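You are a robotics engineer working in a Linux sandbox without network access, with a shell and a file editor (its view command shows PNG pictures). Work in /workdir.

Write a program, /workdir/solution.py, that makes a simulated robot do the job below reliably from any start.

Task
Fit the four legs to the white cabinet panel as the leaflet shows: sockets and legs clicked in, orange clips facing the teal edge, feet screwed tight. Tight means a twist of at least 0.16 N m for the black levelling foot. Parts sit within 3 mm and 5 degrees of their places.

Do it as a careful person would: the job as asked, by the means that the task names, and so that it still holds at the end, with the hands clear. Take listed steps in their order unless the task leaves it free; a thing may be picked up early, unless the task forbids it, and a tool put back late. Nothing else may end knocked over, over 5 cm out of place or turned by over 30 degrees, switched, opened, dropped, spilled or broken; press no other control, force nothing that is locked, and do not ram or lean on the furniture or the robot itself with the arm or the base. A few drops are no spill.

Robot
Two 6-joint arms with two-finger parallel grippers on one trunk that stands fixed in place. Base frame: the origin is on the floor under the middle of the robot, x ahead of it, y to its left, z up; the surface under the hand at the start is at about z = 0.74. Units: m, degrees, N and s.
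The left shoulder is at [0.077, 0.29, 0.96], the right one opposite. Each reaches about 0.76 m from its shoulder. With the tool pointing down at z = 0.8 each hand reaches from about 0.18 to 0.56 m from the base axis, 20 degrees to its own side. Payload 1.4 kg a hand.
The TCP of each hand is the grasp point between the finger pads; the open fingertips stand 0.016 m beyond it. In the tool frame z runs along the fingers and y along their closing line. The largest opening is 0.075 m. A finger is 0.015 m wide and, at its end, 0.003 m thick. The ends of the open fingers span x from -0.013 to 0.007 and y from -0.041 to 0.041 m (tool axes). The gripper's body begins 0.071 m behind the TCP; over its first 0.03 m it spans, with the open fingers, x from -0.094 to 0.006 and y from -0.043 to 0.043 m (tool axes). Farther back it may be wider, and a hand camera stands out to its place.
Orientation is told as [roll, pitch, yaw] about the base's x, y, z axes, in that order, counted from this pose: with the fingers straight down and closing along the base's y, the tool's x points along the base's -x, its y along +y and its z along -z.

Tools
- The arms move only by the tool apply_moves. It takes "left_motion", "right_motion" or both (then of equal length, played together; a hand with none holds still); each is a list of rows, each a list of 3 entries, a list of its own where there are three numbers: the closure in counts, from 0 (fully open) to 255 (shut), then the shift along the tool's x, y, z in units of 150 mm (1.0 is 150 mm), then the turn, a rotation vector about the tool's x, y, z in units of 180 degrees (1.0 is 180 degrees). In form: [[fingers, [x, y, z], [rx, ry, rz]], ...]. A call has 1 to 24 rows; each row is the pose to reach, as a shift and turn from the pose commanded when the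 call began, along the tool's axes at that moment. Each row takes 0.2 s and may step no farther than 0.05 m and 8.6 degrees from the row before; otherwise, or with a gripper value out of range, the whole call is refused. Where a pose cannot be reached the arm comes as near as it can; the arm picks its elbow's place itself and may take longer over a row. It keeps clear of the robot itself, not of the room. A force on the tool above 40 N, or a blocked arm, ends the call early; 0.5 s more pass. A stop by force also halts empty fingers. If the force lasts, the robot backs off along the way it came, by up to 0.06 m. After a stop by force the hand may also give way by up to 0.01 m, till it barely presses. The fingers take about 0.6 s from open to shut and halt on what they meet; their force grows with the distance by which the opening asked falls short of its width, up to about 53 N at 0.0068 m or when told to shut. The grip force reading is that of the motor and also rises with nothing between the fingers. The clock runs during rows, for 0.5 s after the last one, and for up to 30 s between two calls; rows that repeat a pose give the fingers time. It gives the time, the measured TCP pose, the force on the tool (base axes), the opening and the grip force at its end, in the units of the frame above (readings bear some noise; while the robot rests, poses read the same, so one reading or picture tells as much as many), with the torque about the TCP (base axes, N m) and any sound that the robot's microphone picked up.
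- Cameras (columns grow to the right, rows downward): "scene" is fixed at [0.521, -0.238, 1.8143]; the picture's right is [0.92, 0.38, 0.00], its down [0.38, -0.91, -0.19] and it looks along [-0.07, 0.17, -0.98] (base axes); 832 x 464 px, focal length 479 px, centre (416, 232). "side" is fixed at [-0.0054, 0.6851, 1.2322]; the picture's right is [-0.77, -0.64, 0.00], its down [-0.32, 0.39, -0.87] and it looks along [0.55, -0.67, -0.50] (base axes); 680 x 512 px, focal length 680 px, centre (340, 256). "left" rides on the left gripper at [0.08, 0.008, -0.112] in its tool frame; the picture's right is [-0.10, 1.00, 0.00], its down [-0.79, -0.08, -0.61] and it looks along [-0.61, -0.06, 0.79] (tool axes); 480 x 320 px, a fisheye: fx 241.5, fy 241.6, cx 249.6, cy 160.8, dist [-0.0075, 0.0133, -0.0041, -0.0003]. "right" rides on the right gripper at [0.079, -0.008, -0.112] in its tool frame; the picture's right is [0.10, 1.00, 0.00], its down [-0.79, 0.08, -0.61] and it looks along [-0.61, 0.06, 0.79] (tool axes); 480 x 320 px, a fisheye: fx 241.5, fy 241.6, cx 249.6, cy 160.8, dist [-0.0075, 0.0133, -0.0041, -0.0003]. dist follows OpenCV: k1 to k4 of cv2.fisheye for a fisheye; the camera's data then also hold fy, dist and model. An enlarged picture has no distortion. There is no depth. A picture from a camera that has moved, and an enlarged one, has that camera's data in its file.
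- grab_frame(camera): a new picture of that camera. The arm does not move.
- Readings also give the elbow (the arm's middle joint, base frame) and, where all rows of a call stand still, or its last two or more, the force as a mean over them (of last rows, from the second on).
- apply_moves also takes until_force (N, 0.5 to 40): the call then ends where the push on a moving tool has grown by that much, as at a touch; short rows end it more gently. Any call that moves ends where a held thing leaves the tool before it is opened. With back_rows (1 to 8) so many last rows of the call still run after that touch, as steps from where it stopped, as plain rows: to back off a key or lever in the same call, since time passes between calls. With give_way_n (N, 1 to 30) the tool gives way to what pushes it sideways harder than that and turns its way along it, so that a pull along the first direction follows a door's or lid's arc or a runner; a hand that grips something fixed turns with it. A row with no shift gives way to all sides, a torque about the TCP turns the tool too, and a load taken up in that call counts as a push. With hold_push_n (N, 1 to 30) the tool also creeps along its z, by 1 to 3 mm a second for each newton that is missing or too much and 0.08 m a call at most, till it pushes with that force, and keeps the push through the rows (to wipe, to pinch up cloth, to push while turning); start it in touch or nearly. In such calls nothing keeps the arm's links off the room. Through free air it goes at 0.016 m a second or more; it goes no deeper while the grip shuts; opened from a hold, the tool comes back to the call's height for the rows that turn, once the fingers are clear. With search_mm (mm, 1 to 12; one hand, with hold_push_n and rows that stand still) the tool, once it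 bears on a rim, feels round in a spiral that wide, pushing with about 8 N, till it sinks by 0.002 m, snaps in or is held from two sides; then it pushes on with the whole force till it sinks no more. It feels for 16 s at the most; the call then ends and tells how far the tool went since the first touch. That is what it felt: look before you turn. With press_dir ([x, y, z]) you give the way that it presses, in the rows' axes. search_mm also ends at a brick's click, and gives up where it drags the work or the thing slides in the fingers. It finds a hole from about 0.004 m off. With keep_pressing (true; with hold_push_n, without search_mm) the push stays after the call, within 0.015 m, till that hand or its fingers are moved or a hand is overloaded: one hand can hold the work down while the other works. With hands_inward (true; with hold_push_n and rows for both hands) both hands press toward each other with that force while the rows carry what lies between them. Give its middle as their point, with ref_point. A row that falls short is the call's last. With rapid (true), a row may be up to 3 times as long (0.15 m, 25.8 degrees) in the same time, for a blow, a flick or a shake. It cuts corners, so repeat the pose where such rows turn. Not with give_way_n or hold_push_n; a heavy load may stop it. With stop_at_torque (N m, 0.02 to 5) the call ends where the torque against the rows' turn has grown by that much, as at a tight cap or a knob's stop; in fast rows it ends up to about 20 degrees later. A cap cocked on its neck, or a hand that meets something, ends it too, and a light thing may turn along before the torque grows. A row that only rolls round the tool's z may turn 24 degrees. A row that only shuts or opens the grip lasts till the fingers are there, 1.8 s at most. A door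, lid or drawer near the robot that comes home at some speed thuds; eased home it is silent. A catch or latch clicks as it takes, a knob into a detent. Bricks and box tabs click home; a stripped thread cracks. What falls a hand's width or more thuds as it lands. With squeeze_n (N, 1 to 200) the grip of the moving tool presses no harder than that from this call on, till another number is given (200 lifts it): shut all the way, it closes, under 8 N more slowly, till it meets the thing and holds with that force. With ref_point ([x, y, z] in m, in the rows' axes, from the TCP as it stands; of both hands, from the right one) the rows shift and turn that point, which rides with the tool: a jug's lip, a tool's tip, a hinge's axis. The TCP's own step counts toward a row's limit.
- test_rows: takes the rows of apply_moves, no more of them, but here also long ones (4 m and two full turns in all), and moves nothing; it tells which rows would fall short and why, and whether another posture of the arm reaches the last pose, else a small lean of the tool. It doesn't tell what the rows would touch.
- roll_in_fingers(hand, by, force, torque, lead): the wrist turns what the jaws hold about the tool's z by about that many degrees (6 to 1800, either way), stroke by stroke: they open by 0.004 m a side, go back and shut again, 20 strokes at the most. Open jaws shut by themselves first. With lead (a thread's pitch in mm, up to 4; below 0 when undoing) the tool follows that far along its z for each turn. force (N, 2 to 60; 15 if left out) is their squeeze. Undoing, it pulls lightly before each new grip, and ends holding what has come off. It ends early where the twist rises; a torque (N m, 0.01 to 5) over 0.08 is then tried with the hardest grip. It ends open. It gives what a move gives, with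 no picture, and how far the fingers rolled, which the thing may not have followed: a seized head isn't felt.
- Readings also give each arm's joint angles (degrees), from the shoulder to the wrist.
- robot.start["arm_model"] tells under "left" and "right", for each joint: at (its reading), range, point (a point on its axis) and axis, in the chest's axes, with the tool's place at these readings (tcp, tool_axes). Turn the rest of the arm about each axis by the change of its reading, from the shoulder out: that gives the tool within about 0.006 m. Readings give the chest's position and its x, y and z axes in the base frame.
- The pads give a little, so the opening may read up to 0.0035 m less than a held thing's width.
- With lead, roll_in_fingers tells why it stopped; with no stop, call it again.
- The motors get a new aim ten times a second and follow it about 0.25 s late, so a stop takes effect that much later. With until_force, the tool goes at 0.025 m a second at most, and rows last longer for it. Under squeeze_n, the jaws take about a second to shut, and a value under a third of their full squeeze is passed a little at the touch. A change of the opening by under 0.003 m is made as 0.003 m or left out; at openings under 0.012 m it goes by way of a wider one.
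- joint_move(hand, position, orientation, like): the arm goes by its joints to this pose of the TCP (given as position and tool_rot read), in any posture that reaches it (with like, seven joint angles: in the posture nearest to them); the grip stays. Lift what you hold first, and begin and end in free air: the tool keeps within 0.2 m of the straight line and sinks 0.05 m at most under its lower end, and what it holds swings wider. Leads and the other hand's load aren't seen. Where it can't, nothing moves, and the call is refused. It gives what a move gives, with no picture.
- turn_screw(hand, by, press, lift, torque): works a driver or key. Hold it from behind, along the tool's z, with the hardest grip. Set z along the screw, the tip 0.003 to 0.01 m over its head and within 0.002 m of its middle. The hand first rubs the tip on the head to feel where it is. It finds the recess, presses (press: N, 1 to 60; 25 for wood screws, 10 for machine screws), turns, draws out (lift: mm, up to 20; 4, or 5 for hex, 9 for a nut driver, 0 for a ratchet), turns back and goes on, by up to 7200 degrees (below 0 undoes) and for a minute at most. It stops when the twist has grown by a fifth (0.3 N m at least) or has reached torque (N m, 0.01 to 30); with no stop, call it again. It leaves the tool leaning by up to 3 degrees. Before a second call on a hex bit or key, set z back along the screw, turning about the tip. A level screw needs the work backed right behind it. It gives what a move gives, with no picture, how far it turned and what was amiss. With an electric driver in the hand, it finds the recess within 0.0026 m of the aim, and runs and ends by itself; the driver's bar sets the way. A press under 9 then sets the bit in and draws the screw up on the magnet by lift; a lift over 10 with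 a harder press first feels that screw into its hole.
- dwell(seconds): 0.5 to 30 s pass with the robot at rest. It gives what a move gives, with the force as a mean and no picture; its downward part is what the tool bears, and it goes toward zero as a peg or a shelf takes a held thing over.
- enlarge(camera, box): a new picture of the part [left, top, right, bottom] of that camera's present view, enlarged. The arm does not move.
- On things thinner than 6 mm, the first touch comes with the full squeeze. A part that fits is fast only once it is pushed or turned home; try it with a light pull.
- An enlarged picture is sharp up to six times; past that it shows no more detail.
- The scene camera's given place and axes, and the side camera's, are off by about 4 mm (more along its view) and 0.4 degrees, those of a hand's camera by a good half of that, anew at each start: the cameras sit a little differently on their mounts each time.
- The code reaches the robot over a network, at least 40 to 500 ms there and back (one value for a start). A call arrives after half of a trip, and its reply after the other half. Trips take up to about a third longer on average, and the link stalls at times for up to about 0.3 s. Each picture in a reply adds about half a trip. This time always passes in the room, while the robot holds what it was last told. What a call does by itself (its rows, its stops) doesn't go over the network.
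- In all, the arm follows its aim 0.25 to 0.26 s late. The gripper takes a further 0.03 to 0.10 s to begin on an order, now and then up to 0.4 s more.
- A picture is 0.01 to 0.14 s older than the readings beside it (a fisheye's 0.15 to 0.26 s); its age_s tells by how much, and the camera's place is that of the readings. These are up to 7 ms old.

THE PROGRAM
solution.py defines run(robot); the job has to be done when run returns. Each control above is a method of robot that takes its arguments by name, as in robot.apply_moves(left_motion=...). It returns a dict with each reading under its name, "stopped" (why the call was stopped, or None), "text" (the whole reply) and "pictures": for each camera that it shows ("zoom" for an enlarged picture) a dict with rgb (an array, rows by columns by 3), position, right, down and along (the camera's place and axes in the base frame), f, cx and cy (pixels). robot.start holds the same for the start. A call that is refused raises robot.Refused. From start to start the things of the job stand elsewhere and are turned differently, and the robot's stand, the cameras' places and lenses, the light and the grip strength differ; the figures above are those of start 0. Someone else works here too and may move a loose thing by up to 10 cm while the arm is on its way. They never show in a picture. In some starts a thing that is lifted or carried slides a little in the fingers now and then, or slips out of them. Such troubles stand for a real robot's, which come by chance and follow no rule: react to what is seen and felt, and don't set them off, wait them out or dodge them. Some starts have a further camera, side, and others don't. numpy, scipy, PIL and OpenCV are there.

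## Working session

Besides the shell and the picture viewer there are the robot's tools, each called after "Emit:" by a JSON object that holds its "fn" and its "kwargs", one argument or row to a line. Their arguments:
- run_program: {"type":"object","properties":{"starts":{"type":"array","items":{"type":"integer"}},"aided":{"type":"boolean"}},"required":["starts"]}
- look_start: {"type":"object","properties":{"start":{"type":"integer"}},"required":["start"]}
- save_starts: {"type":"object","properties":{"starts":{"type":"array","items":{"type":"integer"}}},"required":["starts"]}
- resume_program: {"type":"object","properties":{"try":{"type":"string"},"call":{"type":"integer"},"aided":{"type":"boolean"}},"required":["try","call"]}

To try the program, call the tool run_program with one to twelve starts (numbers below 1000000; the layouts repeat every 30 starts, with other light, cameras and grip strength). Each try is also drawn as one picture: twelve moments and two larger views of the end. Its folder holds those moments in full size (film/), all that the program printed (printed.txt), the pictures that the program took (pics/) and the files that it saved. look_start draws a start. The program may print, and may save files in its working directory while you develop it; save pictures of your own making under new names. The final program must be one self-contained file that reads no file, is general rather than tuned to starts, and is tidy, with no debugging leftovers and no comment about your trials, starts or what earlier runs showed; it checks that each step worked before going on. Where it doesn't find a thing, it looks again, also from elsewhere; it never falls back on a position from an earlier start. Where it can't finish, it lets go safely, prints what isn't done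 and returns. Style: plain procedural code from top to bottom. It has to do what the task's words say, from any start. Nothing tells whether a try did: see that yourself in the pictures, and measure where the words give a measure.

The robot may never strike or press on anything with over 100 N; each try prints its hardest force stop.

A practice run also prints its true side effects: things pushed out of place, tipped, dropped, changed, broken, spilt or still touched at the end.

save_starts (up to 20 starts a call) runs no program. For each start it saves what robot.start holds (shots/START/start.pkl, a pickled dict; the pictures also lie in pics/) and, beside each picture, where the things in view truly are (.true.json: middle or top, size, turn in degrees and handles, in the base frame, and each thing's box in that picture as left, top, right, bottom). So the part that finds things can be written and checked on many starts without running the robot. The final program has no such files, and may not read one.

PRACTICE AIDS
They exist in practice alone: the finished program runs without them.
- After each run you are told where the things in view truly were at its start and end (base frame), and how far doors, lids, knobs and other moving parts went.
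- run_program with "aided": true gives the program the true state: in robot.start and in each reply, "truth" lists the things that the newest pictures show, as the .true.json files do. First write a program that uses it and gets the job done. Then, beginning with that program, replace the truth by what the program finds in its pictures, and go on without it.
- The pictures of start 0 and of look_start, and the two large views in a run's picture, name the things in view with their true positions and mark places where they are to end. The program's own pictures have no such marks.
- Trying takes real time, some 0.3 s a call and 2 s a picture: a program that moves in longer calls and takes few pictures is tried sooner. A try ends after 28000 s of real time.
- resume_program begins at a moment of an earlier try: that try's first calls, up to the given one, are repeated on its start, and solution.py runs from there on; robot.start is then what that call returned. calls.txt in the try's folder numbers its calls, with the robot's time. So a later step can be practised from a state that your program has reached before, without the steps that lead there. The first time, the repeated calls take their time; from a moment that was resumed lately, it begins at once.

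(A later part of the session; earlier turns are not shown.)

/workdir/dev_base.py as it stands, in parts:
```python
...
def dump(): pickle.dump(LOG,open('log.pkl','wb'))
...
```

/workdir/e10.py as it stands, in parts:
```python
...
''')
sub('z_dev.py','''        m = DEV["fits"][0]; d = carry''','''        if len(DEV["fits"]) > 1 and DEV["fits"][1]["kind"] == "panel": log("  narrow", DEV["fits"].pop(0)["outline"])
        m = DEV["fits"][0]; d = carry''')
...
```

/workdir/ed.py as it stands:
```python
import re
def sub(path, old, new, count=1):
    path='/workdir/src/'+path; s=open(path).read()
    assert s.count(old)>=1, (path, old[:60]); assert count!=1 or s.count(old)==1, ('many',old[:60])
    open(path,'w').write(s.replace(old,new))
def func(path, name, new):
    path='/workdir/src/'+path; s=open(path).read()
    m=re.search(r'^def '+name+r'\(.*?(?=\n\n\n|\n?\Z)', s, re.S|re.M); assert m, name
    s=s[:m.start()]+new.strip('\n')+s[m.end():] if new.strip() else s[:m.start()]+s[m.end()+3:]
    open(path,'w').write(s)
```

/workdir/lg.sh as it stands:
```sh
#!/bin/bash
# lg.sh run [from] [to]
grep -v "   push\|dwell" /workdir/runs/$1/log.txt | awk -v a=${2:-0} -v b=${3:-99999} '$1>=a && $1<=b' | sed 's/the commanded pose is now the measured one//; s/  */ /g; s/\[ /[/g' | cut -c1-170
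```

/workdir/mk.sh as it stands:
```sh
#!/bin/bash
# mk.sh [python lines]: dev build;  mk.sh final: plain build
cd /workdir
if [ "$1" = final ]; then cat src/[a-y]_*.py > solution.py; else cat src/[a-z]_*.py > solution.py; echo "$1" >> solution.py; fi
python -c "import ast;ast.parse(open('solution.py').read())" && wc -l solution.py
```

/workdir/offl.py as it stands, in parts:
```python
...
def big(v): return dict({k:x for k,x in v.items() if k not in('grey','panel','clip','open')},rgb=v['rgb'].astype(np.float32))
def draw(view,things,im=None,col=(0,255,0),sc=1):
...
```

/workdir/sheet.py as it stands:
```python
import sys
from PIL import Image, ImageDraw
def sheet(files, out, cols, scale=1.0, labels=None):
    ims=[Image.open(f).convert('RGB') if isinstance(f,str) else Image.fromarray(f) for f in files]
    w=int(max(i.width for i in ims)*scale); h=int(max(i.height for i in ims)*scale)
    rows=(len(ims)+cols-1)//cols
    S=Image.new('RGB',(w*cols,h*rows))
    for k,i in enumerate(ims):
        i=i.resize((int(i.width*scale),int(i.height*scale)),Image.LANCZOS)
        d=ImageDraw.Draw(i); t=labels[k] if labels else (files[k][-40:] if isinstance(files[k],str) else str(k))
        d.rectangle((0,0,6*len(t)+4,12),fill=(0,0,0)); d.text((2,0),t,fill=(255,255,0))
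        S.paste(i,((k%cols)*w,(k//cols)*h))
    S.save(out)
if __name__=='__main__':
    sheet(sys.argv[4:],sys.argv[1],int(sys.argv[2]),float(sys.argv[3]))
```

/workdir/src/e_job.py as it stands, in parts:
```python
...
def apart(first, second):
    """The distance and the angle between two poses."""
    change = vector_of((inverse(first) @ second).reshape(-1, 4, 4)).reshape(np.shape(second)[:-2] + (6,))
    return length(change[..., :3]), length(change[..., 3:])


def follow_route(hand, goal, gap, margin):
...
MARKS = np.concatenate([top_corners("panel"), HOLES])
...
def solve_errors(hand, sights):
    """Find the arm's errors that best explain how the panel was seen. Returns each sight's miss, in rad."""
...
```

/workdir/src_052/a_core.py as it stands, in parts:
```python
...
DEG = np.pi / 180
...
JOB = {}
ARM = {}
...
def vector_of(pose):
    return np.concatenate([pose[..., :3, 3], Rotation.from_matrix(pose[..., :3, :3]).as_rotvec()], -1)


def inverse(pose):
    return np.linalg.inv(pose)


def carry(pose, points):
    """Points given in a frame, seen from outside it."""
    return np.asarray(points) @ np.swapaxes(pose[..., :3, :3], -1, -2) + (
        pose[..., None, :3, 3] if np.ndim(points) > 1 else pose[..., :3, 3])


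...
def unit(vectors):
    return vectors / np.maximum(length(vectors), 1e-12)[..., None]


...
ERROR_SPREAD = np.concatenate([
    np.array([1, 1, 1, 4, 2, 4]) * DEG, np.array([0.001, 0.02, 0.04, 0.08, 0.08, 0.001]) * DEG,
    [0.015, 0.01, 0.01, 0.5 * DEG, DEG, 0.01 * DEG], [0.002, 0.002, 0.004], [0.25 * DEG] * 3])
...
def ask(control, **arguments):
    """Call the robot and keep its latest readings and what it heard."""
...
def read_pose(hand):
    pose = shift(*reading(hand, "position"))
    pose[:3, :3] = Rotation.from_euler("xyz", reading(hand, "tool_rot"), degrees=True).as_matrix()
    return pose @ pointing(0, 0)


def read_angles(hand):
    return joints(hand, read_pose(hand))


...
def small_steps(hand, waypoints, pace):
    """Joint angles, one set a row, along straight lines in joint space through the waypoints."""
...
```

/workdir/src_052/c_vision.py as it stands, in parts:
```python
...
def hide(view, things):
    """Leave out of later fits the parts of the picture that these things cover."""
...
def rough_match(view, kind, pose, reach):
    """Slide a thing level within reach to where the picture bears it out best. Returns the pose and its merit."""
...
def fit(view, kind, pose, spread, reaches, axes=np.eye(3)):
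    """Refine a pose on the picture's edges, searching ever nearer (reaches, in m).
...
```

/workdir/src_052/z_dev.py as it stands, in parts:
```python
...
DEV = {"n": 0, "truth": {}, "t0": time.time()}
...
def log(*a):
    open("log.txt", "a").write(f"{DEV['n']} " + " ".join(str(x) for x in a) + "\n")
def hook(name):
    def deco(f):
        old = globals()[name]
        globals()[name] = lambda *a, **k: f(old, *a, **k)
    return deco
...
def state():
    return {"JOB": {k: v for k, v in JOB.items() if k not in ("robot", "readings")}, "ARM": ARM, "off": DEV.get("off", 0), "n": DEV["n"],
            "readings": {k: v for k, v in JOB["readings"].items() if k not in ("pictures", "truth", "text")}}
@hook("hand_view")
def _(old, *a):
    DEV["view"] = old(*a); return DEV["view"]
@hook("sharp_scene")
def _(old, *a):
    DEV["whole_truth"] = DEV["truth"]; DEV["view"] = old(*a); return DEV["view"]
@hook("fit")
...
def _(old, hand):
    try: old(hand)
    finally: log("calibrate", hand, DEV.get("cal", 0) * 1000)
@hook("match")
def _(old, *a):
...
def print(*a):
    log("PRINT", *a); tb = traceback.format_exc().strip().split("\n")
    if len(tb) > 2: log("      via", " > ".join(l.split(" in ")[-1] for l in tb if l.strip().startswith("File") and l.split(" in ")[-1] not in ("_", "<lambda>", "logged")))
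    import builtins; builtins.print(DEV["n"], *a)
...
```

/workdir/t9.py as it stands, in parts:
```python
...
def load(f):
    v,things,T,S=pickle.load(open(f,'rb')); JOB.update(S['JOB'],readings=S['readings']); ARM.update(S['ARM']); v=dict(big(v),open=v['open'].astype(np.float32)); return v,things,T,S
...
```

```bash
cd /workdir && ./lg.sh 052_start203 240 600 | grep -v "in_hand\|STEP" | head -90
```

```text
245 survey ccfffflll panel [540.8 83.1] -177.6 off [-3.2 3. 0. ]
245 plan left 1.6 [546.5 438.2 755.2] tilt 90 
248 look_at share 0.73 found 154 moved [2.8 -6.2 4.7] 1deg err[4.5 -5. 3.9] tilt 91/90
252 shut 0.0311 tilt 31
260 narrow 1
260 at_hole share 0.21 found 19 moved [3.6 -0.5 -0.2] [0. -0.1 -0.5]
260 PRINT Setback: the panel is not where it was.
260 via persist > fit_part > insert > look_at_hole > look_at_panel
279 survey ccfffflll panel [540.8 83.1] -177.6 off [-3.2 3. 0. ]
279 plan left 1.8 [529.1 42.9 773. ] tilt 86 
281 look_at share 0.78 found 112 moved [10.5 -4.1 2.8] 4deg err[10.8 -3.2 1.8] tilt 90/90
290 shut 0.03 tilt 30
297 narrow 1
297 at_hole share 0.22 found 18 moved [3.3 -0.5 -0.2] [0. -0.1 -0.5]
297 PRINT Setback: the panel is not where it was.
297 via persist > fit_part > insert > look_at_hole > look_at_panel
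312 survey ccfffflll panel [540.8 83.1] -177.6 off [-3.2 3. 0. ]
312 plan left 1.9 [531. 67.1 772.9] tilt 86 
314 look_at share 0.88 found 140 moved [3.1 -0.4 3.6] 1deg err[3.3 0.7 2.5] tilt 87/90
319 shut 0.03 tilt 12
326 at_hole share 0.97 found 62 moved [4.6 3.7 1.5] [0. -0.5 -0.7] | socket 0.60 109 top [0.2 2.4 0.9] tilt 0.9
332 ! stopped in row 6 (left hand): the arm was blocked; 
334 enters False [3.9 -0.7 6.7] tilt 78
340 ! stopped in row 6 (left hand): the arm was blocked; 
342 enters False [2.8 -0.9 8.9] tilt 78
348 ! stopped in row 6 (left hand): the arm was blocked; 
350 enters False [5.2 -0.2 9.4] tilt 78
356 ! stopped in row 6 (left hand): the arm was blocked; 
358 enters False [2.5 -0.4 5.7] tilt 78
364 ! stopped in row 6 (left hand): the arm was blocked; 
366 enters False [3.4 0.6 6.8] tilt 78
370 at_hole share 0.94 found 88 moved [3.1 5.6 0.7] [0.7 -0.9 -0. ] | socket 0.94 84 top [-0.9 -3.3 -0.1] tilt 0.6
373 enters True [-3.1 3. -20.5] tilt 79
374 sinks True [-2.2 2.1 2.1]
380 at_hole share 0.75 found 73 moved [12.3 -0.6 1.9] [-0.4 -0.6 -0.5] | leg 0.69 157 top [0.1 -0.2 4. ] tilt 1.3
384 ! ['heard: snap']
384 pressed [-4.5 0.7 -7.8] tilt 46
395 survey ccffffll panel [540.8 83.1] -177.6 off [-3.2 3. 0. ]
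395 plan right 1.0 [339.9 -83.6 755.2] tilt 91 
398 look_at share 0.39 found 128 moved [6.4 -17.4 0.4] 11deg err[24.5 31. -0.5] tilt 92/90
398 PRINT Setback: the leg is not where it was.
398 via persist > fit_part > pick > approach > look_at
405 survey ccffffll panel [540.8 83.1] -177.6 off [-3.2 3. 0. ]
405 plan right 1.1 [321.1 -131.3 755.4] tilt 91 
407 look_at share 0.75 found 155 moved [-2. -0.6 1.8] 2deg err[-2.7 0.1 1.2] tilt 89/90
412 shut 0.0307 tilt 22
420 narrow 2
420 at_hole share 1.00 found 71 moved [1.9 -2.7 0.9] [0.3 -1.1 0.8] | socket 1.00 21 top [1.3 -0.4 -0.2] tilt 0.4
423 enters True [0.8 -1.9 -16.5] tilt 69
424 sinks True [-0.4 0. 1.4]
430 at_hole share 1.00 found 153 moved [-0.6 0.5 0.2] [0.1 0.1 -0.2] | leg 0.89 153 top [2.2 3. 3.2] tilt 4.0
434 ! ['heard: snap']
434 pressed [-2.6 -1.1 0.7] tilt 25
443 survey ccffffl panel [540.5 83.1] -177.6 off [-3.5 3. 0. ]
443 plan left 5.2 [313.3 208.7 755.5] tilt 91 stage [395.4 -75.4]
446 look_at share 0.92 found 157 moved [-4.5 3.1 0.2] 1deg err[-3.7 4.8 -0.2] tilt 90/90
453 shut 0.0307 tilt 0
462 plan left 1.2 [360. -40. 756.] tilt 90 
464 look_at share 0.84 found 157 moved [-3.4 9.5 1.5] 0deg err[2.1 6.5 1.5] tilt 90/90
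467 shut 0.0307 tilt 23
475 narrow 1
475 at_hole share 1.00 found 105 moved [-6.2 4.1 0.3] [-0.4 0.2 0.6] | socket 1.00 5 top [-0.1 0.1 0. ] tilt 0.0
479 enters True [-1. -0.9 -9.4] tilt 68
480 sinks True [0.1 -0.7 -0. ]
486 at_hole share 1.00 found 105 moved [4.2 -1.5 0.5] [0.1 -0.3 -0.2] | leg 0.86 152 top [3.2 -1.7 5.8] tilt 4.1
489 ! ['heard: snap']
489 pressed [-7.1 2.3 -9.9] tilt 15
498 survey ccffff panel [540.5 83.1] -177.6 off [-3.5 3. 0. ]
498 plan left 1.1 [353.9 401.1 747.4] tilt 2 
501 look_at share 0.93 found 147 moved [-8.7 -7.2 4.9] 1deg err[-7.3 -4.8 4. ] tilt 2/0 head 0.5
505 shut 0.0422 tilt 39
507 ! stopped in row 6 (left hand): the held thing left the tool; 
508 PRINT Setback: the left arm stopped: stopped in row 6 (left hand): the held thing left the tool; .
508 via persist > fit_part > pick > steer > nudge > move
515 survey ccffff panel [540.5 83.1] -177.6 off [-3.5 3. 0. ]
515 plan left 1.3 [349.2 405.3 747.4] tilt 2 
518 look_at share 0.93 found 142 moved [-6.5 -7.3 6.2] 2deg err[-5.4 -4.8 5.4] tilt 2/0 head -1.0
525 shut 0.0426 tilt 40
531 at_hole share 1.00 found 74 moved [1.3 -0.9 1. ] [-0.5 -0.3 -0.1] | leg 0.71 124 top [-0.1 -0.1 0.9] tilt 0.3
538 enters True [-1.4 1.3 -7. ] tilt 38
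542 sinks True [-0.9 1.8 1.5]
548 at_clip panel 0.75 124 clip 0.75 124 askew 0.0 [-75. -105. -0.] err[-2.9 3.7 5.7] tilt 2/0
548 PRINT Setback: the panel is not where it was.
548 via persist > fit_part > face_edge > look_at_clip > look_at_panel
555 survey cffff panel [540.5 83.2] -177.6 off [-3.5 3. 0. ]
558 at_clip panel 1.00 71 clip 0.96 103 askew 1.0 [-0.1 0.3 28.6] err[3.6 -0.7 0.2] tilt 1/0 head 0.3
566 survey cffff panel [540.5 83.2] -177.6 off [-3.5 3. 0. ]
566 plan right 6.0 [664.7 -217.2 747.8] tilt 2 stage [360. -60.]
570 look_at share 0.87 found 159 moved [1.7 3.6 0. ] 2deg err[1. 3.4 -0.3] tilt 1/0 head 1.2
577 shut 0.0422 tilt 31
```

```bash
cd /workdir && ./lg.sh 052_start203 0 100 | head -30; grep calibrate runs/052_*/log.txt runs/043_*/log.txt | sed 's/  */ /g' | cut -c1-150; python sheet.py /tmp/a.png 4 0.8 runs/052_start203/z_0260_hole.jpg runs/052_start203/z_0326_hole.jpg runs/052_start203/z_0370_hole.jpg runs/052_start203/z_0380_hole.jpg runs/052_start203/z_0548_clip.jpg runs/052_start203/z_0325_hand.jpg runs/052_start203/z_0324_hand.jpg runs/052_start203/z_0369_hand.jpg runs/052_start203/z_0368_hand.jpg 2>&1 | tail -1; ls runs/052_start203/z_03[2-7]*.jpg
```

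```text
7 survey ccffffllllssss panel [541.2 83.9] -177.3 off [-2.8 3.8 0. ]
7 STEP () t 20
30 calibrate left [4. 1.6 1.8 1.9 3. 3.3 1.8 12.5 1.5 6.4]
53 calibrate right [0.9 0.8 0.7 0.5 0.7 0.5 0.5 0.4 0.7 1.1]
60 survey ccffffllllssss panel [541.2 83.9] -177.3 off [-2.8 3.8 0. ]
60 STEP ('socket', 1) t 109
60 plan right 2.3 [457.5 -212.2 761.2] tilt 27 
63 look_at share 0.98 found 122 moved [0.4 1.2 1.3] 3deg err[-1.3 0.3 2.5] tilt 30/29
68 shut 0.0428 tilt 14
71 in_hand share 0.94 found 82 moved [1.8 1. -0.4] [-0. 0.2 0. ] err[-1.7 1.7 2.7] tilt 31/29
73 in_hand share 0.96 found 79 moved [-2.8 0.7 0.3] [-0.2 -0.4 0.1] err[-0.6 2.6 1.4] tilt 0/1
74 at_hole share 1.00 found 92 moved [1.1 3.1 0.5] [0. -0.2 0. ]
81 enters True [-3.6 0.1 -9.1] tilt 37
84 ! ['heard: snap']
84 pressed [-2.4 -1.1 -2.1] tilt 37
84 sinks True [-2.4 -1.1 -2.1]
95 survey ccffffllllsss panel [541.3 83.8] -177.3 off [-2.7 3.6 0. ]
95 STEP ('socket', 0) t 191
95 plan left 0.9 [639.5 403.6 760.5] tilt 2 
98 look_at share 0.97 found 119 moved [-1.7 -3.5 6.9] 1deg err[-0.4 -3.6 7.4] tilt 1/0
runs/052_start202/log.txt:28 calibrate left [2.5 1.1 1.7 0.7 0.4 0.3 0.3 0.7 0.2 1.3]
runs/052_start202/log.txt:51 calibrate right [2. 0.6 0.5 1.5 0.8 0.6 0.3 1.4 0.3 1.1]
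runs/052_start203/log.txt:30 calibrate left [ 4. 1.6 1.8 1.9 3. 3.3 1.8 12.5 1.5 6.4]
runs/052_start203/log.txt:53 calibrate right [0.9 0.8 0.7 0.5 0.7 0.5 0.5 0.4 0.7 1.1]
runs/052_start204/log.txt:30 calibrate left [1.2 0.4 0.3 0.4 0.4 0.7 1. 0.5 0.2 0.3]
runs/052_start204/log.txt:53 calibrate right [1.1 0.5 2.3 0.7 0.8 0.7 0.6 0.6 1.9 1.3]
runs/052_start207/log.txt:30 calibrate left [1.5 0.6 0.9 0.4 1.1 0.9 0.8 1.8 1. 0.9]
runs/052_start207/log.txt:54 calibrate right [0.7 1.3 0.5 0.9 0.7 0.5 1.2 0.8 0.3 0.7]
runs/052_start208/log.txt:28 calibrate left [2.8 1. 0.7 1.6 1.2 3.6 1.2 0.8 7.3 2.6]
runs/052_start208/log.txt:51 calibrate right [1.2 0.5 1.3 0.5 0.3 0.6 0.4 1. 0.7 0.4]
runs/052_start209/log.txt:28 calibrate left [1.4 0.5 0.8 0.6 0.9 1.3 0.5 0.8 0.7 0.6]
runs/052_start209/log.txt:59 calibrate right [1.1 0.9 0.9 1.5 2.5 0.8 1. 1. 0.5 0.8]
runs/052_start217/log.txt:31 calibrate left [1.2 0.4 0.8 0.5 0.7 0.7 0.9 0.3 0.4 1.2]
runs/052_start217/log.txt:76 calibrate right [1.3 0.9 0.9 1.2 0.9 0.7 1. 0.9 0.4 0.9]
runs/052_start220/log.txt:29 calibrate left [1.1 0.5 0.7 1. 0.4 0.6 0.7 0.5 1. 0.8]
runs/052_start220/log.txt:55 calibrate right [0.7 0.6 1. 0.7 0.7 0.7 0.8 0.7 0.8 1.2]
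runs/043_start133/log.txt:28 calibrate left [1.2 0.8 1. 0.8 1. 0.7 0.7 1.4 0.9 1. ]
runs/043_start133/log.txt:51 calibrate right [1.4 1.4 0.6 0.5 0.6 0.7 0.5 0.9 0.4 0.7]
runs/043_start135/log.txt:30 calibrate left [1.1 1. 1.3 1.1 1.2 0.7 0.7 1.7 1.3 1. ]
runs/043_start135/log.txt:53 calibrate right [1.2 0.4 0.2 0.6 0.8 0.5 0.3 0.6 0.6 1. ]
runs/043_start136/log.txt:28 calibrate left [0.8 0.4 0.6 0.7 0.4 0.3 0.8 1.1 0.4 0.9]
runs/043_start136/log.txt:51 calibrate right [1.3 0.7 0.9 0.5 0.8 1.6 0.9 0.3 0.9 1.2]
runs/043_start138/log.txt:28 calibrate left [0.7 0.7 0.7 0.5 0.6 1.1 0.9 0.6 0.9 0.9]
runs/043_start138/log.txt:51 calibrate right [0.7 0.5 0.6 1.1 1. 0.8 1.5 1. 0.6 0.7]
runs/043_start139/log.txt:31 calibrate left [0.9 0.3 0.5 0.9 0.6 0.3 0.4 0.6 0.5 0.3]
runs/043_start139/log.txt:55 calibrate right [1.5 0.9 1. 1.2 0.9 1.2 0.8 0.8 0.8 1.6]
runs/043_start140/log.txt:31 calibrate left [0.8 0.6 0.3 0.4 0.5 0.7 0.5 0.6 0.9 0.9]
runs/043_start140/log.txt:54 calibrate right [0.6 0.6 1.1 0.4 0.8 0.9 0.4 1.1 0.8 0.5]
runs/043_start160/log.txt:29 calibrate left [1.6 0.4 0.7 1.1 0.5 0.8 0.6 1. 1.2 0.5]
runs/043_start160/log.txt:54 calibrate right [0.7 1. 0.4 1.3 0.6 0.8 0.9 0.6 0.7 0.4]
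runs/043_start187/log.txt:30 calibrate left [1.1 0.6 0.6 0.7 0.8 0.6 0.4 0.5 1.2 0.8]
runs/043_start187/log.txt:54 calibrate right [0.9 0.8 1. 0.8 0.7 1. 0.8 1.5 0.9 0.4]
FileNotFoundError: [Errno 2] No such file or directory: 'runs/052_start203/z_0324_hand.jpg'
runs/052_start203/z_0322_hand.jpg
runs/052_start203/z_0325_hand.jpg
runs/052_start203/z_0326_hole.jpg
runs/052_start203/z_0369_hand.jpg
runs/052_start203/z_0370_hole.jpg
```

```bash
cd /workdir && ls runs/052_start203/pics | head -40; python sheet.py /tmp/a.png 4 0.8 runs/052_start203/z_0260_hole.jpg runs/052_start203/z_0326_hole.jpg runs/052_start203/z_0370_hole.jpg runs/052_start203/z_0380_hole.jpg runs/052_start203/z_0548_clip.jpg runs/052_start203/z_0325_hand.jpg runs/052_start203/z_0369_hand.jpg runs/052_start203/z_0060_survey.jpg
```

```text
000_left.json
000_left.png
000_right.json
000_right.png
000_scene.json
000_scene.png
000_side.json
000_side.png
003_scene.json
003_scene.png
004_zoom.json
004_zoom.png
005_zoom.json
005_zoom.png
006_zoom.json
006_zoom.png
007_zoom.json
007_zoom.png
011_zoom.json
011_zoom.png
014_zoom.json
014_zoom.png
016_zoom.json
016_zoom.png
019_zoom.json
019_zoom.png
021_zoom.json
021_zoom.png
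024_zoom.json
024_zoom.png
026_zoom.json
026_zoom.png
029_zoom.json
029_zoom.png
031_zoom.json
031_zoom.png
033_zoom.json
033_zoom.png
036_zoom.json
036_zoom.png
```

View /tmp/a.png

```text
read_image /tmp/a.png failed: ret.returncode=1, ret.stderr=b'convert: the picture is 5828x1624 pixels; each side may be at most 4096\n'
```

```bash
cd /workdir && cat sheet.py; python sheet.py /tmp/a.png 4 0.8 runs/052_start203/z_0260_hole.jpg runs/052_start203/z_0326_hole.jpg runs/052_start203/z_0370_hole.jpg runs/052_start203/z_0380_hole.jpg runs/052_start203/z_0548_clip.jpg runs/052_start203/z_0325_hand.jpg runs/052_start203/z_0369_hand.jpg; python sheet.py /tmp/b.png 5 0.6 runs/052_start203/pics/0{11,14,16,19,21,24,26,29}_zoom.png; ls runs/052_start203/pics | wc -l; head -34 runs/052_start203/calls.txt | tr '\n' ';'
```

```text
import sys
from PIL import Image, ImageDraw
def sheet(files, out, cols, scale=1.0, labels=None):
    ims=[Image.open(f).convert('RGB') if isinstance(f,str) else Image.fromarray(f) for f in files]
    w=int(max(i.width for i in ims)*scale); h=int(max(i.height for i in ims)*scale)
    rows=(len(ims)+cols-1)//cols
    S=Image.new('RGB',(w*cols,h*rows))
    for k,i in enumerate(ims):
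        i=i.resize((int(i.width*scale),int(i.height*scale)),Image.LANCZOS)
        d=ImageDraw.Draw(i); t=labels[k] if labels else (files[k][-40:] if isinstance(files[k],str) else str(k))
        d.rectangle((0,0,6*len(t)+4,12),fill=(0,0,0)); d.text((2,0),t,fill=(255,255,0))
        S.paste(i,((k%cols)*w,(k//cols)*h))
    S.save(out)
if __name__=='__main__':
    sheet(sys.argv[4:],sys.argv[1],int(sys.argv[2]),float(sys.argv[3]))
562
1 2.1 s joint_move;2 4.2 s joint_move;3 4.4 s grab_frame;4 6.7 s enlarge;5 6.9 s enlarge;6 7.2 s enlarge;7 7.5 s enlarge;8 15.0 s apply_moves;9 19.5 s apply_moves;10 19.6 s enlarge;11 24.9 s apply_moves;12 25.0 s enlarge;13 29.1 s apply_moves;14 29.3 s enlarge;15 33.3 s apply_moves;16 33.4 s enlarge;17 36.1 s apply_moves;18 36.2 s enlarge;19 39.0 s apply_moves;20 39.1 s enlarge;21 41.6 s apply_moves;22 41.8 s enlarge;23 44.8 s apply_moves;24 45.0 s enlarge;25 47.6 s apply_moves;26 47.8 s enlarge;27 49.5 s dwell;28 49.7 s enlarge;29 51.8 s apply_moves;30 52.0 s enlarge;31 56.5 s apply_moves;32 57.4 s joint_move;33 59.3 s apply_moves;34 63.8 s apply_moves;
```

View /tmp/a.png

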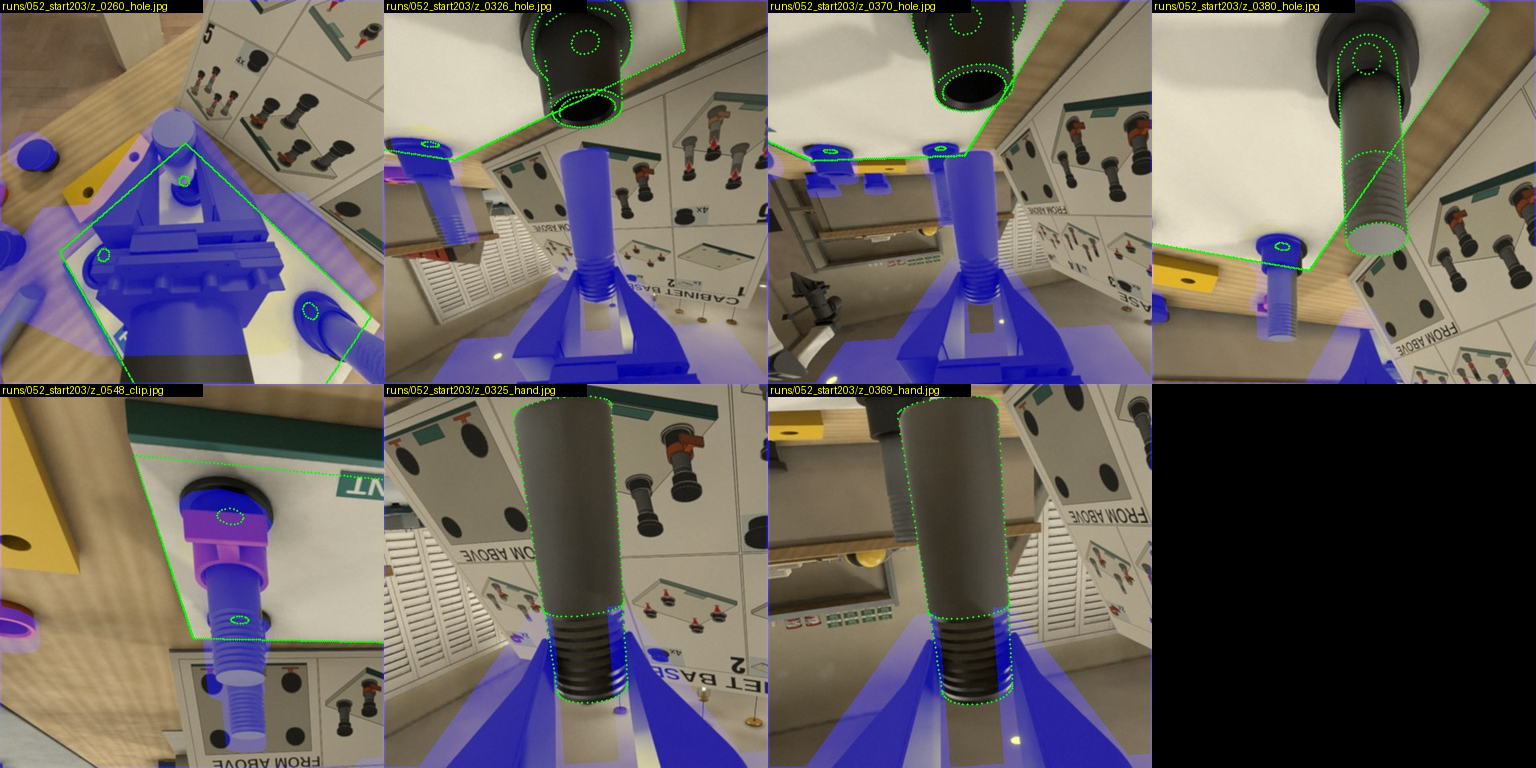

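View /tmp/b.png

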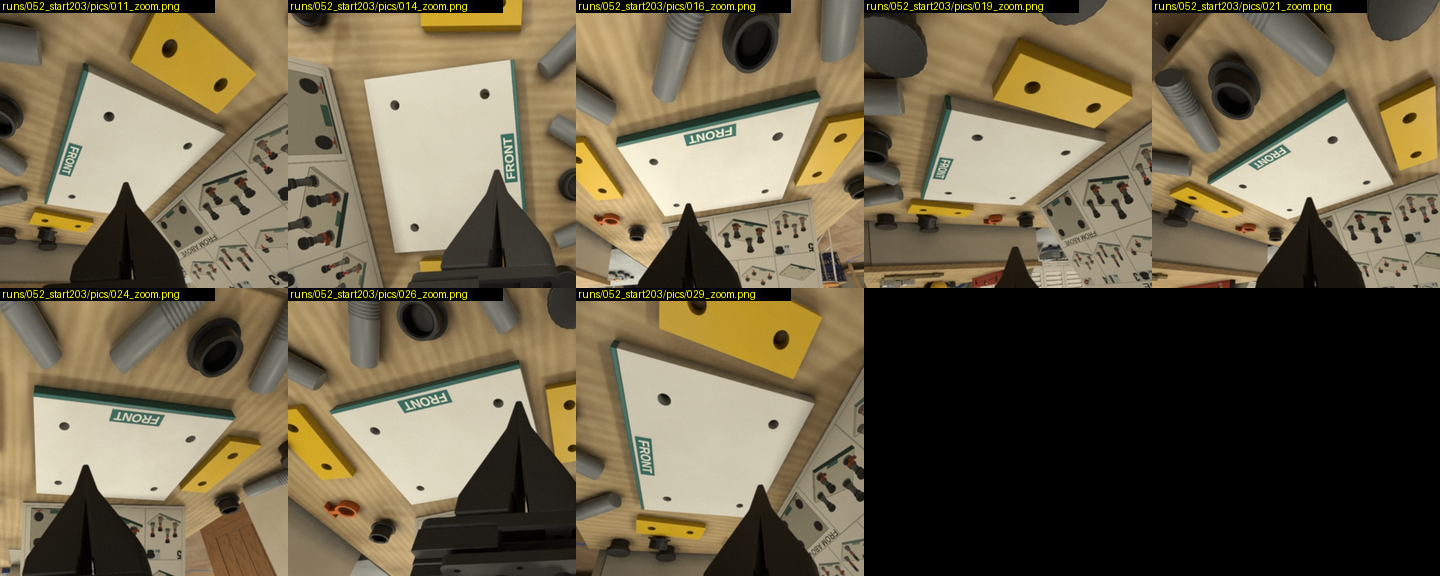

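```bash
cd /workdir && python - <<'EOF'
from ed import *
sub('z_dev.py','''@hook("hand_view")
def _(old, *a):
    DEV["view"] = old(*a); return DEV["view"]
''','''@hook("hand_view")
def _(old, *a):
    DEV["view"] = old(*a)
    if DEV.get("calibrating"): DEV["calibrating"].append((dict(DEV["view"], rgb=DEV["view"]["rgb"].astype(np.uint8)), pickle.loads(pickle.dumps(state())), DEV["truth"]))
    return DEV["view"]
''')
sub('z_dev.py','''    try: old(hand)
    finally: log("calibrate", hand, DEV.get("cal", 0) * 1000)
''','''    DEV["calibrating"] = [hand]
    try: old(hand)
    finally: log("calibrate", hand, DEV.get("cal", 0) * 1000); pickle.dump(DEV.pop("calibrating"), open(f"cal_{DEV['n']:04d}.pkl", "wb"))
''')
EOF
./mk.sh 'DEV["stop"]=20'
```

```text
2229 solution.py
```

Emit:
{"fn": "run_program", "kwargs": {
  "starts": [203,208,202],
  "aided": true
}}

```text
start 203: the program ran to its end; ended at 97 s after 58 calls; force stops 0; side effects: none; picture: runs/053_start203/film.png
truly, at the start (base frame, m): white cabinet panel middle [0.541, 0.08, 0.749], turned -87.0 degrees; orange plinth clip middle [0.35, 0.389, 0.748], turned -41.0 degrees; orange plinth clip middle [0.668, -0.229, 0.748], turned -6.0 degrees; black leg socket middle [0.331, 0.124, 0.76], turned -2.0 degrees; grey cabinet leg middle [0.316, 0.204, 0.756], turned -71.0 degrees; black levelling foot middle [0.348, 0.297, 0.757], turned 117.0 degrees; black leg socket middle [0.752, -0.178, 0.76], turned -65.0 degrees; grey cabinet leg middle [0.327, 0.048, 0.756], turned 57.0 degrees; black levelling foot middle [0.482, -0.298, 0.757], turned 81.0 degrees; black leg socket middle [0.641, 0.4, 0.76], turned 112.0 degrees; grey cabinet leg middle [0.548, 0.434, 0.756],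 turned 63.0 degrees; black levelling foot middle [0.457, 0.395, 0.757], turned -127.0 degrees; black leg socket middle [0.462, -0.215, 0.76], turned -52.0 degrees; grey cabinet leg middle [0.343, -0.088, 0.756], turned 130.0 degrees; black levelling foot middle [0.364, -0.274, 0.757], turned -171.0 degrees; socket rack middle [0.489, -0.161, 0.748], turned -94.0 degrees
truly, at the end (base frame, m): white cabinet panel middle [0.541, 0.08, 0.749], turned -87.0 degrees; orange plinth clip middle [0.35, 0.389, 0.748], turned -41.0 degrees; orange plinth clip middle [0.668, -0.229, 0.748], turned -6.0 degrees; black leg socket middle [0.331, 0.124, 0.76], turned -2.0 degrees; grey cabinet leg middle [0.316, 0.204, 0.756], turned -71.0 degrees; black levelling foot middle [0.348, 0.297, 0.757], turned 117.0 degrees; black leg socket middle [0.752, -0.178, 0.76], turned -65.0 degrees; grey cabinet leg middle [0.327, 0.048, 0.756], turned 57.0 degrees; black levelling foot middle [0.482, -0.298, 0.757], turned 81.0 degrees; black leg socket middle [0.641, 0.4, 0.76], turned 112.0 degrees; grey cabinet leg middle [0.548, 0.434, 0.756], turned 63.0 degrees; black levelling foot middle [0.457, 0.395, 0.757], turned -127.0 degrees; black leg socket middle [0.462, -0.215, 0.76], turned -52.0 degrees; grey cabinet leg middle [0.343, -0.088, 0.756], turned 130.0 degrees; black levelling foot middle [0.364, -0.274, 0.757], turned -171.0 degrees; shelf pin box middle [0.374, -0.568, 0.903], turned -86.0 degrees

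start 208: the program ran to its end; ended at 100 s after 58 calls; force stops 0; side effects: none; picture: runs/053_start208/film.png
truly, at the start (base frame, m): white cabinet panel middle [0.509, 0.059, 0.749], turned 90.0 degrees; orange plinth clip middle [0.718, 0.384, 0.748], turned 139.0 degrees; orange plinth clip middle [0.476, -0.263, 0.748], turned 175.0 degrees; black leg socket middle [0.611, 0.363, 0.76], turned -167.0 degrees; grey cabinet leg middle [0.338, 0.065, 0.756], turned -1.0 degrees; black levelling foot middle [0.384, 0.27, 0.757], turned 15.0 degrees; black leg socket middle [0.574, -0.255, 0.76], turned 155.0 degrees; grey cabinet leg middle [0.401, -0.158, 0.756], turned 125.0 degrees; black levelling foot middle [0.736, -0.22, 0.757], turned 131.0 degrees; black leg socket middle [0.564, 0.276, 0.764], turned -86.0 degrees; grey cabinet leg middle [0.512, 0.396, 0.756], turned -137.0 degrees; black levelling foot middle [0.367, 0.389, 0.757], turned -151.0 degrees; black leg socket middle [0.635, -0.145, 0.76], turned -45.0 degrees; grey cabinet leg middle [0.353, -0.256, 0.756], turned -36.0 degrees; black levelling foot middle [0.289, -0.138, 0.757], turned -136.0 degrees; socket rack middle [0.519, 0.272, 0.748], turned -86.0 degrees
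truly, at the end (base frame, m): white cabinet panel middle [0.509, 0.059, 0.749], turned 90.0 degrees; orange plinth clip middle [0.718, 0.384, 0.748], turned 139.0 degrees; orange plinth clip middle [0.476, -0.263, 0.748], turned 175.0 degrees; black leg socket middle [0.611, 0.363, 0.76], turned -167.0 degrees; grey cabinet leg middle [0.338, 0.065, 0.756], turned -1.0 degrees; black levelling foot middle [0.384, 0.27, 0.757], turned 15.0 degrees; black leg socket middle [0.574, -0.255, 0.76], turned 155.0 degrees; grey cabinet leg middle [0.401, -0.158, 0.756], turned 125.0 degrees; black levelling foot middle [0.736, -0.22, 0.757], turned 131.0 degrees; black leg socket middle [0.564, 0.276, 0.764], turned -86.0 degrees; grey cabinet leg middle [0.512, 0.396, 0.756], turned -137.0 degrees; black levelling foot middle [0.367, 0.389, 0.757], turned -151.0 degrees; black leg socket middle [0.635, -0.145, 0.76], turned -45.0 degrees; grey cabinet leg middle [0.353, -0.256, 0.756], turned -36.0 degrees; black levelling foot middle [0.289, -0.138, 0.757], turned -136.0 degrees; shelf pin box middle [0.374, -0.568, 0.903], turned -86.0 degrees

start 202: the program ran to its end; ended at 88 s after 58 calls; force stops 0; side effects: none; picture: runs/053_start202/film.png
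truly, at the start (base frame, m): white cabinet panel middle [0.545, -0.039, 0.749], turned -87.0 degrees; orange plinth clip middle [0.679, 0.292, 0.748], turned 91.0 degrees; orange plinth clip middle [0.63, -0.356, 0.748], turned -23.0 degrees; black leg socket middle [0.517, 0.275, 0.76], turned -89.0 degrees; grey cabinet leg middle [0.3, 0.225, 0.756], turned -1.0 degrees; black levelling foot middle [0.408, 0.184, 0.757], turned -102.0 degrees; black leg socket middle [0.355, -0.207, 0.76], turned -30.0 degrees; grey cabinet leg middle [0.347, -0.114, 0.756], turned 96.0 degrees; black levelling foot middle [0.722, -0.311, 0.757], turned 171.0 degrees; black leg socket middle [0.329, 0.118, 0.76], turned -93.0 degrees; grey cabinet leg middle [0.339, 0.004, 0.756], turned -123.0 degrees; black levelling foot middle [0.379, 0.347, 0.757], turned 55.0 degrees; black leg socket middle [0.6, -0.267, 0.764], turned -88.0 degrees; grey cabinet leg middle [0.528, -0.371, 0.756], turned -120.0 degrees; black levelling foot middle [0.343, -0.372, 0.757], turned 47.0 degrees; bar handle middle [0.451, -0.517, 0.894], turned -91.0 degrees
truly, at the end (base frame, m): white cabinet panel middle [0.545, -0.039, 0.749], turned -87.0 degrees; orange plinth clip middle [0.679, 0.292, 0.748], turned 91.0 degrees; orange plinth clip middle [0.63, -0.356, 0.748], turned -23.0 degrees; black leg socket middle [0.517, 0.275, 0.76], turned -89.0 degrees; grey cabinet leg middle [0.3, 0.225, 0.756], turned -1.0 degrees; black levelling foot middle [0.408, 0.184, 0.757], turned -102.0 degrees; black leg socket middle [0.355, -0.207, 0.76], turned -30.0 degrees; grey cabinet leg middle [0.347, -0.114, 0.756], turned 96.0 degrees; black levelling foot middle [0.722, -0.311, 0.757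], turned 171.0 degrees; black leg socket middle [0.329, 0.118, 0.76], turned -93.0 degrees; grey cabinet leg middle [0.339, 0.004, 0.756], turned -123.0 degrees; black levelling foot middle [0.379, 0.347, 0.757], turned 55.0 degrees; black leg socket middle [0.6, -0.267, 0.764], turned -88.0 degrees; grey cabinet leg middle [0.528, -0.371, 0.756], turned -120.0 degrees; black levelling foot middle [0.343, -0.372, 0.757], turned 47.0 degrees; shelf pin box middle [0.374, -0.668, 0.903], turned -86.0 degrees
```

```bash
cd /workdir && grep calibrate runs/053_*/log.txt | sed 's/  */ /g'; cat > t52.py <<'EOF'
exec(open('/workdir/t9.py').read().split("if __name__")[0])
D=pickle.load(open(sys.argv[1],'rb')); hand=D[0]; ims=[]; sights=[]
for k,(v,S,T) in enumerate(D[1:]):
    JOB.update(S['JOB'],readings=S['readings']); ARM.update(S['ARM']); v=big(v); hide(v,[]); pose=JOB['panel']['pose']
    if k<3: pose=rough_match(v,'panel',pose,0.07)[0]
    p=fit(v,'panel',pose,(0.02,0.02,0.02,0.08,0.08,0.08),(0.03,0.03,0.02,0.015,0.01,0.006,0.004,0.002,0.001,0.001))
    print(k,f"share {p['share']:.2f} {p['outline']}",vector_of(inverse(JOB['panel']['pose'])@p['pose'])*[1000,1000,1000,57,57,57],'q',read_angles(hand)/DEG,'lag',(ARM[hand]['aim']-read_angles(hand))/DEG,'oncam',v['on_camera'][:3,3]*1000)
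    im=draw(v,[{'kind':'panel','pose':JOB['panel']['pose']}],col=(255,0,0)); ims.append(draw(v,[p],im))
    sights.append((read_angles(hand),v['on_camera'],unit(carry(inverse(v['pose'])@p['pose'],MARKS))))
print(solve_errors(hand,sights)*1000); print(ARM[hand]['errors']/ERROR_SPREAD)
sheet(ims,'/tmp/a.png',5,0.8)
EOF
ls runs/053_start203/cal*; python t52.py $(ls runs/053_start203/cal* | head -1)
```

```text
runs/053_start202/log.txt:28 calibrate left [2.3 1. 1. 0.5 0.8 0.3 0.4 0.8 0.3 1.1]
runs/053_start202/log.txt:51 calibrate right [1.8 0.7 0.6 1.9 0.9 0.7 0.4 2. 0.4 1.1]
runs/053_start203/log.txt:28 calibrate left [1.4 0.7 0.7 0.6 1.3 1.3 0.7 3.7 2.3]
runs/053_start203/log.txt:51 calibrate right [0.8 0.8 0.9 0.6 0.7 0.5 0.9 0.6 0.8 0.9]
runs/053_start208/log.txt:28 calibrate left [1.7 0.6 0.8 1.2 1.2 1.8 1.1 0.6 2.7 1.6]
runs/053_start208/log.txt:51 calibrate right [1.5 0.4 0.7 0.1 0.3 0.3 0.7 0.9 0.9 0.4]
runs/053_start203/cal_0028.pkl
runs/053_start203/cal_0051.pkl
runs/053_start203/calls.txt
0 share 1.00 285 [ 15.3  -7.8 -24.5  -1.5  -6.2   2.1] q [-7.6 18.3 91.  57.9 12.2 44.2] lag [ 0.   0.3 -0.1 -0.3  0.1  0.4] oncam [-0.4  0.5 -0.1]
1 share 1.00 269 [ 1.4  1.6  0.4 -0.1 -0.  -0.1] q [ -11.7   30.    79.8   67.4   27.5 -107.3] lag [-0.1  0.2 -0.4  0.6  0.3 -0.2] oncam [-0.2  0.4  0. ]
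2 share 1.00 311 [-1.9 -1.3  1.1 -0.1  0.2  0. ] q [-42.6  15.7  94.   53.3 -16.4 -36.4] lag [-0.1 -0.4  0.3 -0.4 -0.4  0.1] oncam [-0.3  0.3 -0.1]
3 share 1.00 350 [-0.4 -2.7 -0.3 -0.2 -0.1  0.1] q [31.  17.5 94.1 73.1 49.1 87.6] lag [0.  0.1 0.3 0.3 0.4 0.5] oncam [-0.8  0.  -0.1]
4 share 1.00 305 [ 0.5 -0.5 -0.8 -0.1 -0.  -0. ] q [-16.   -5.2 124.3  35.7   5.4   8. ] lag [-0.  -0.2  0.1 -0.2 -0.6 -0.5] oncam [-0.1 -0.2 -0. ]
5 share 1.00 314 [-0.5 -0.7  0.5  0.1  0.2  0.1] q [-49.   38.2  57.7  80.7 -18.5 -66.7] lag [ 0.1 -0.   0.1 -0.  -0.4 -0.3] oncam [-0.3  0.2  0.1]
6 share 1.00 227 [-0.6 -0.8  0.4 -0.1 -0.   0.1] q [-11.8  25.7  80.6  79.4  -1.2  -7.8] lag [-0.2  0.1 -0.7  0.3  0.5  0.3] oncam [-0.1 -0.1 -0.2]
7 share 1.00 283 [ 4.4 -1.6 -4.9 -0.2 -1.3  0.1] q [-4.6 52.7 33.9 86.4 13.6 56.1] lag [-0.  -0.2  1.7 -1.4  0.3  0.3] oncam [-0.9 -1.   0.2]
8 share 0.38 285 [11.5  6.9 14.3  1.   3.2 -0.8] q [ 16.1  -2.7 109.4  61.6  25.7  53.3] lag [ 0.1 -0.2 -1.5  1.3  0.3 -0.1] oncam [-0.4  0.5 -0.6]
9 share 1.00 350 [-3.4 -0.8  1.9 -0.2  0.2 -0. ] q [24.3 34.9 61.4 72.7 39.4 64.1] lag [ 0.   0.2  0.4 -0.3  0.   0.1] oncam [-0.2  0.3 -0.4]
[ 1.3  0.8  0.8  1.9  1.3  1.5  1.   3.3 17.9  3. ]
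[-0.4 -1.   1.1 -1.5  0.6  0.4  0.  -0.5  0.8 -7.6  0.5 -0.  -1.2  0.9 -0.1  0.4 -0.7 -0.  -0.5  2.  -0.6  1.6  0.   0.2]
```

View /tmp/a.png

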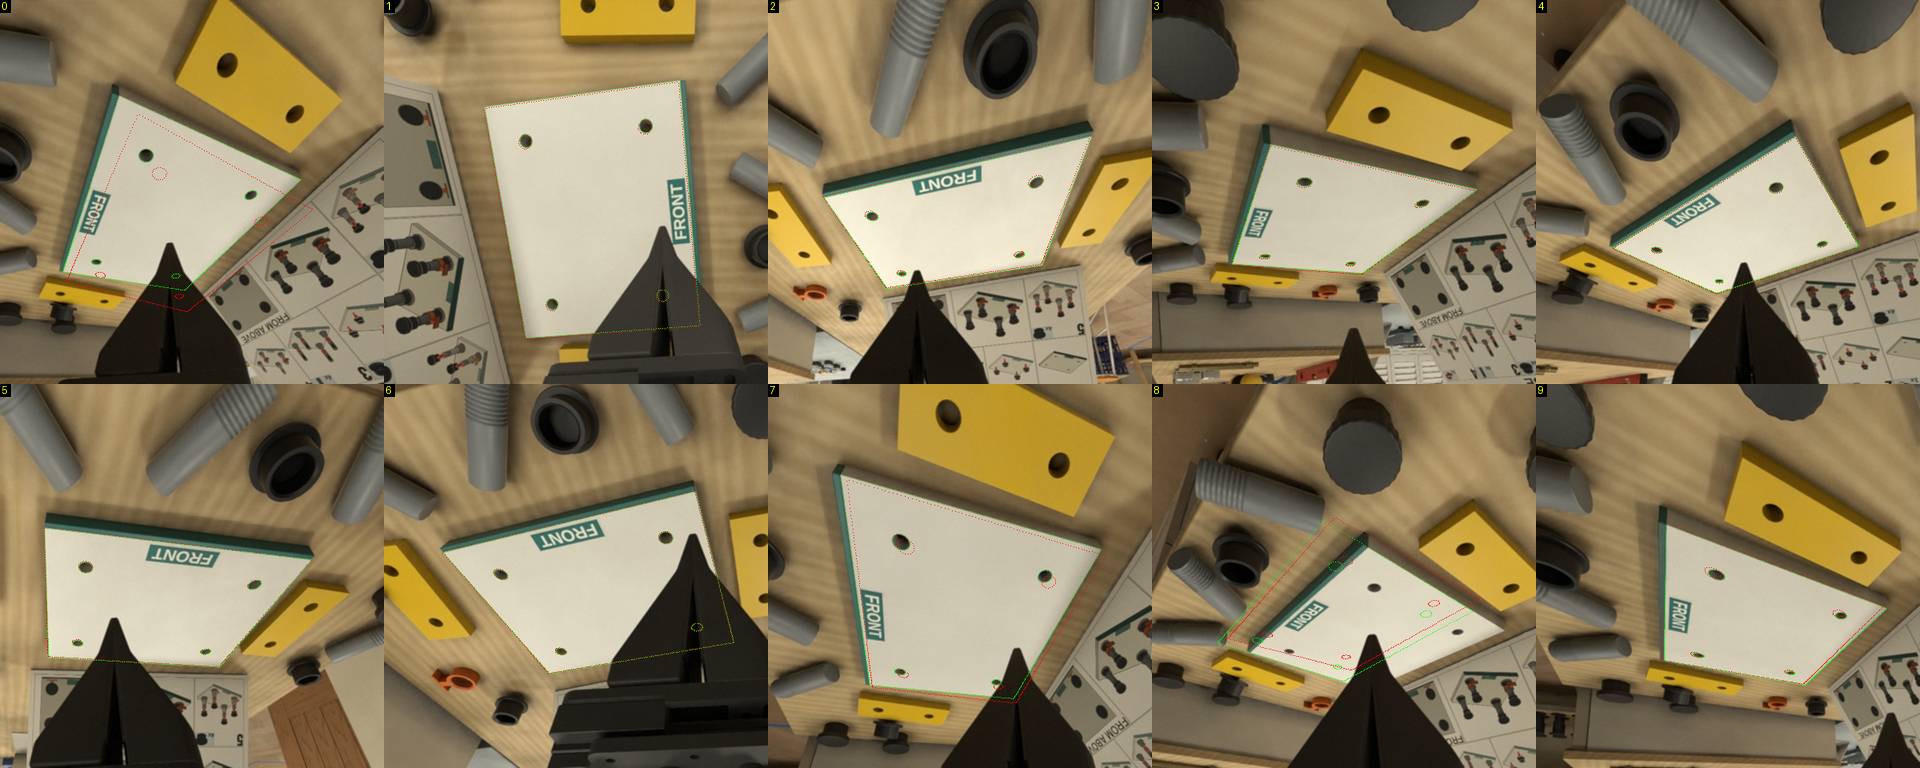

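```bash
cd /workdir && cat > x_settle.py <<'EOF'
def script():
    hand = "left"
    Q = np.array([[-11.8,25.7,80.6,79.4,-1.2,-7.8],[-4.6,52.7,33.9,84.4,13.6,56.1],[16.1,-2.7,109.4,61.6,25.7,53.3],[24.3,34.9,61.4,72.7,39.4,64.1],[-42.6,15.7,94.,53.3,-16.4,-36.4],[-4.6,52.7,33.9,84.4,13.6,56.1],[16.1,-2.7,109.4,61.6,25.7,53.3]]) * DEG
    for q in Q:
        t0 = JOB["readings"]["time"]; n = len(small_steps(hand, [q], 1.0))
        follow_route(hand, q, 0.0, 0.03)
        log("moved rows", n, "in", round(JOB["readings"]["time"] - t0, 1), "lag", (ARM[hand]["aim"] - read_angles(hand)) / DEG)
        for _ in range(4):
            before = read_pose(hand); ask("dwell", seconds=0.5); d = apart(before, read_pose(hand))
            log("    wait", round(JOB["readings"]["time"] - t0, 1), f"{d[0]*1000:.1f} mm {d[1]/DEG:.2f} deg", (ARM[hand]["aim"] - read_angles(hand)) / DEG)
DEV["script"] = script
EOF
./mk.sh "$(cat x_settle.py)"
```

```text
2239 solution.py
```

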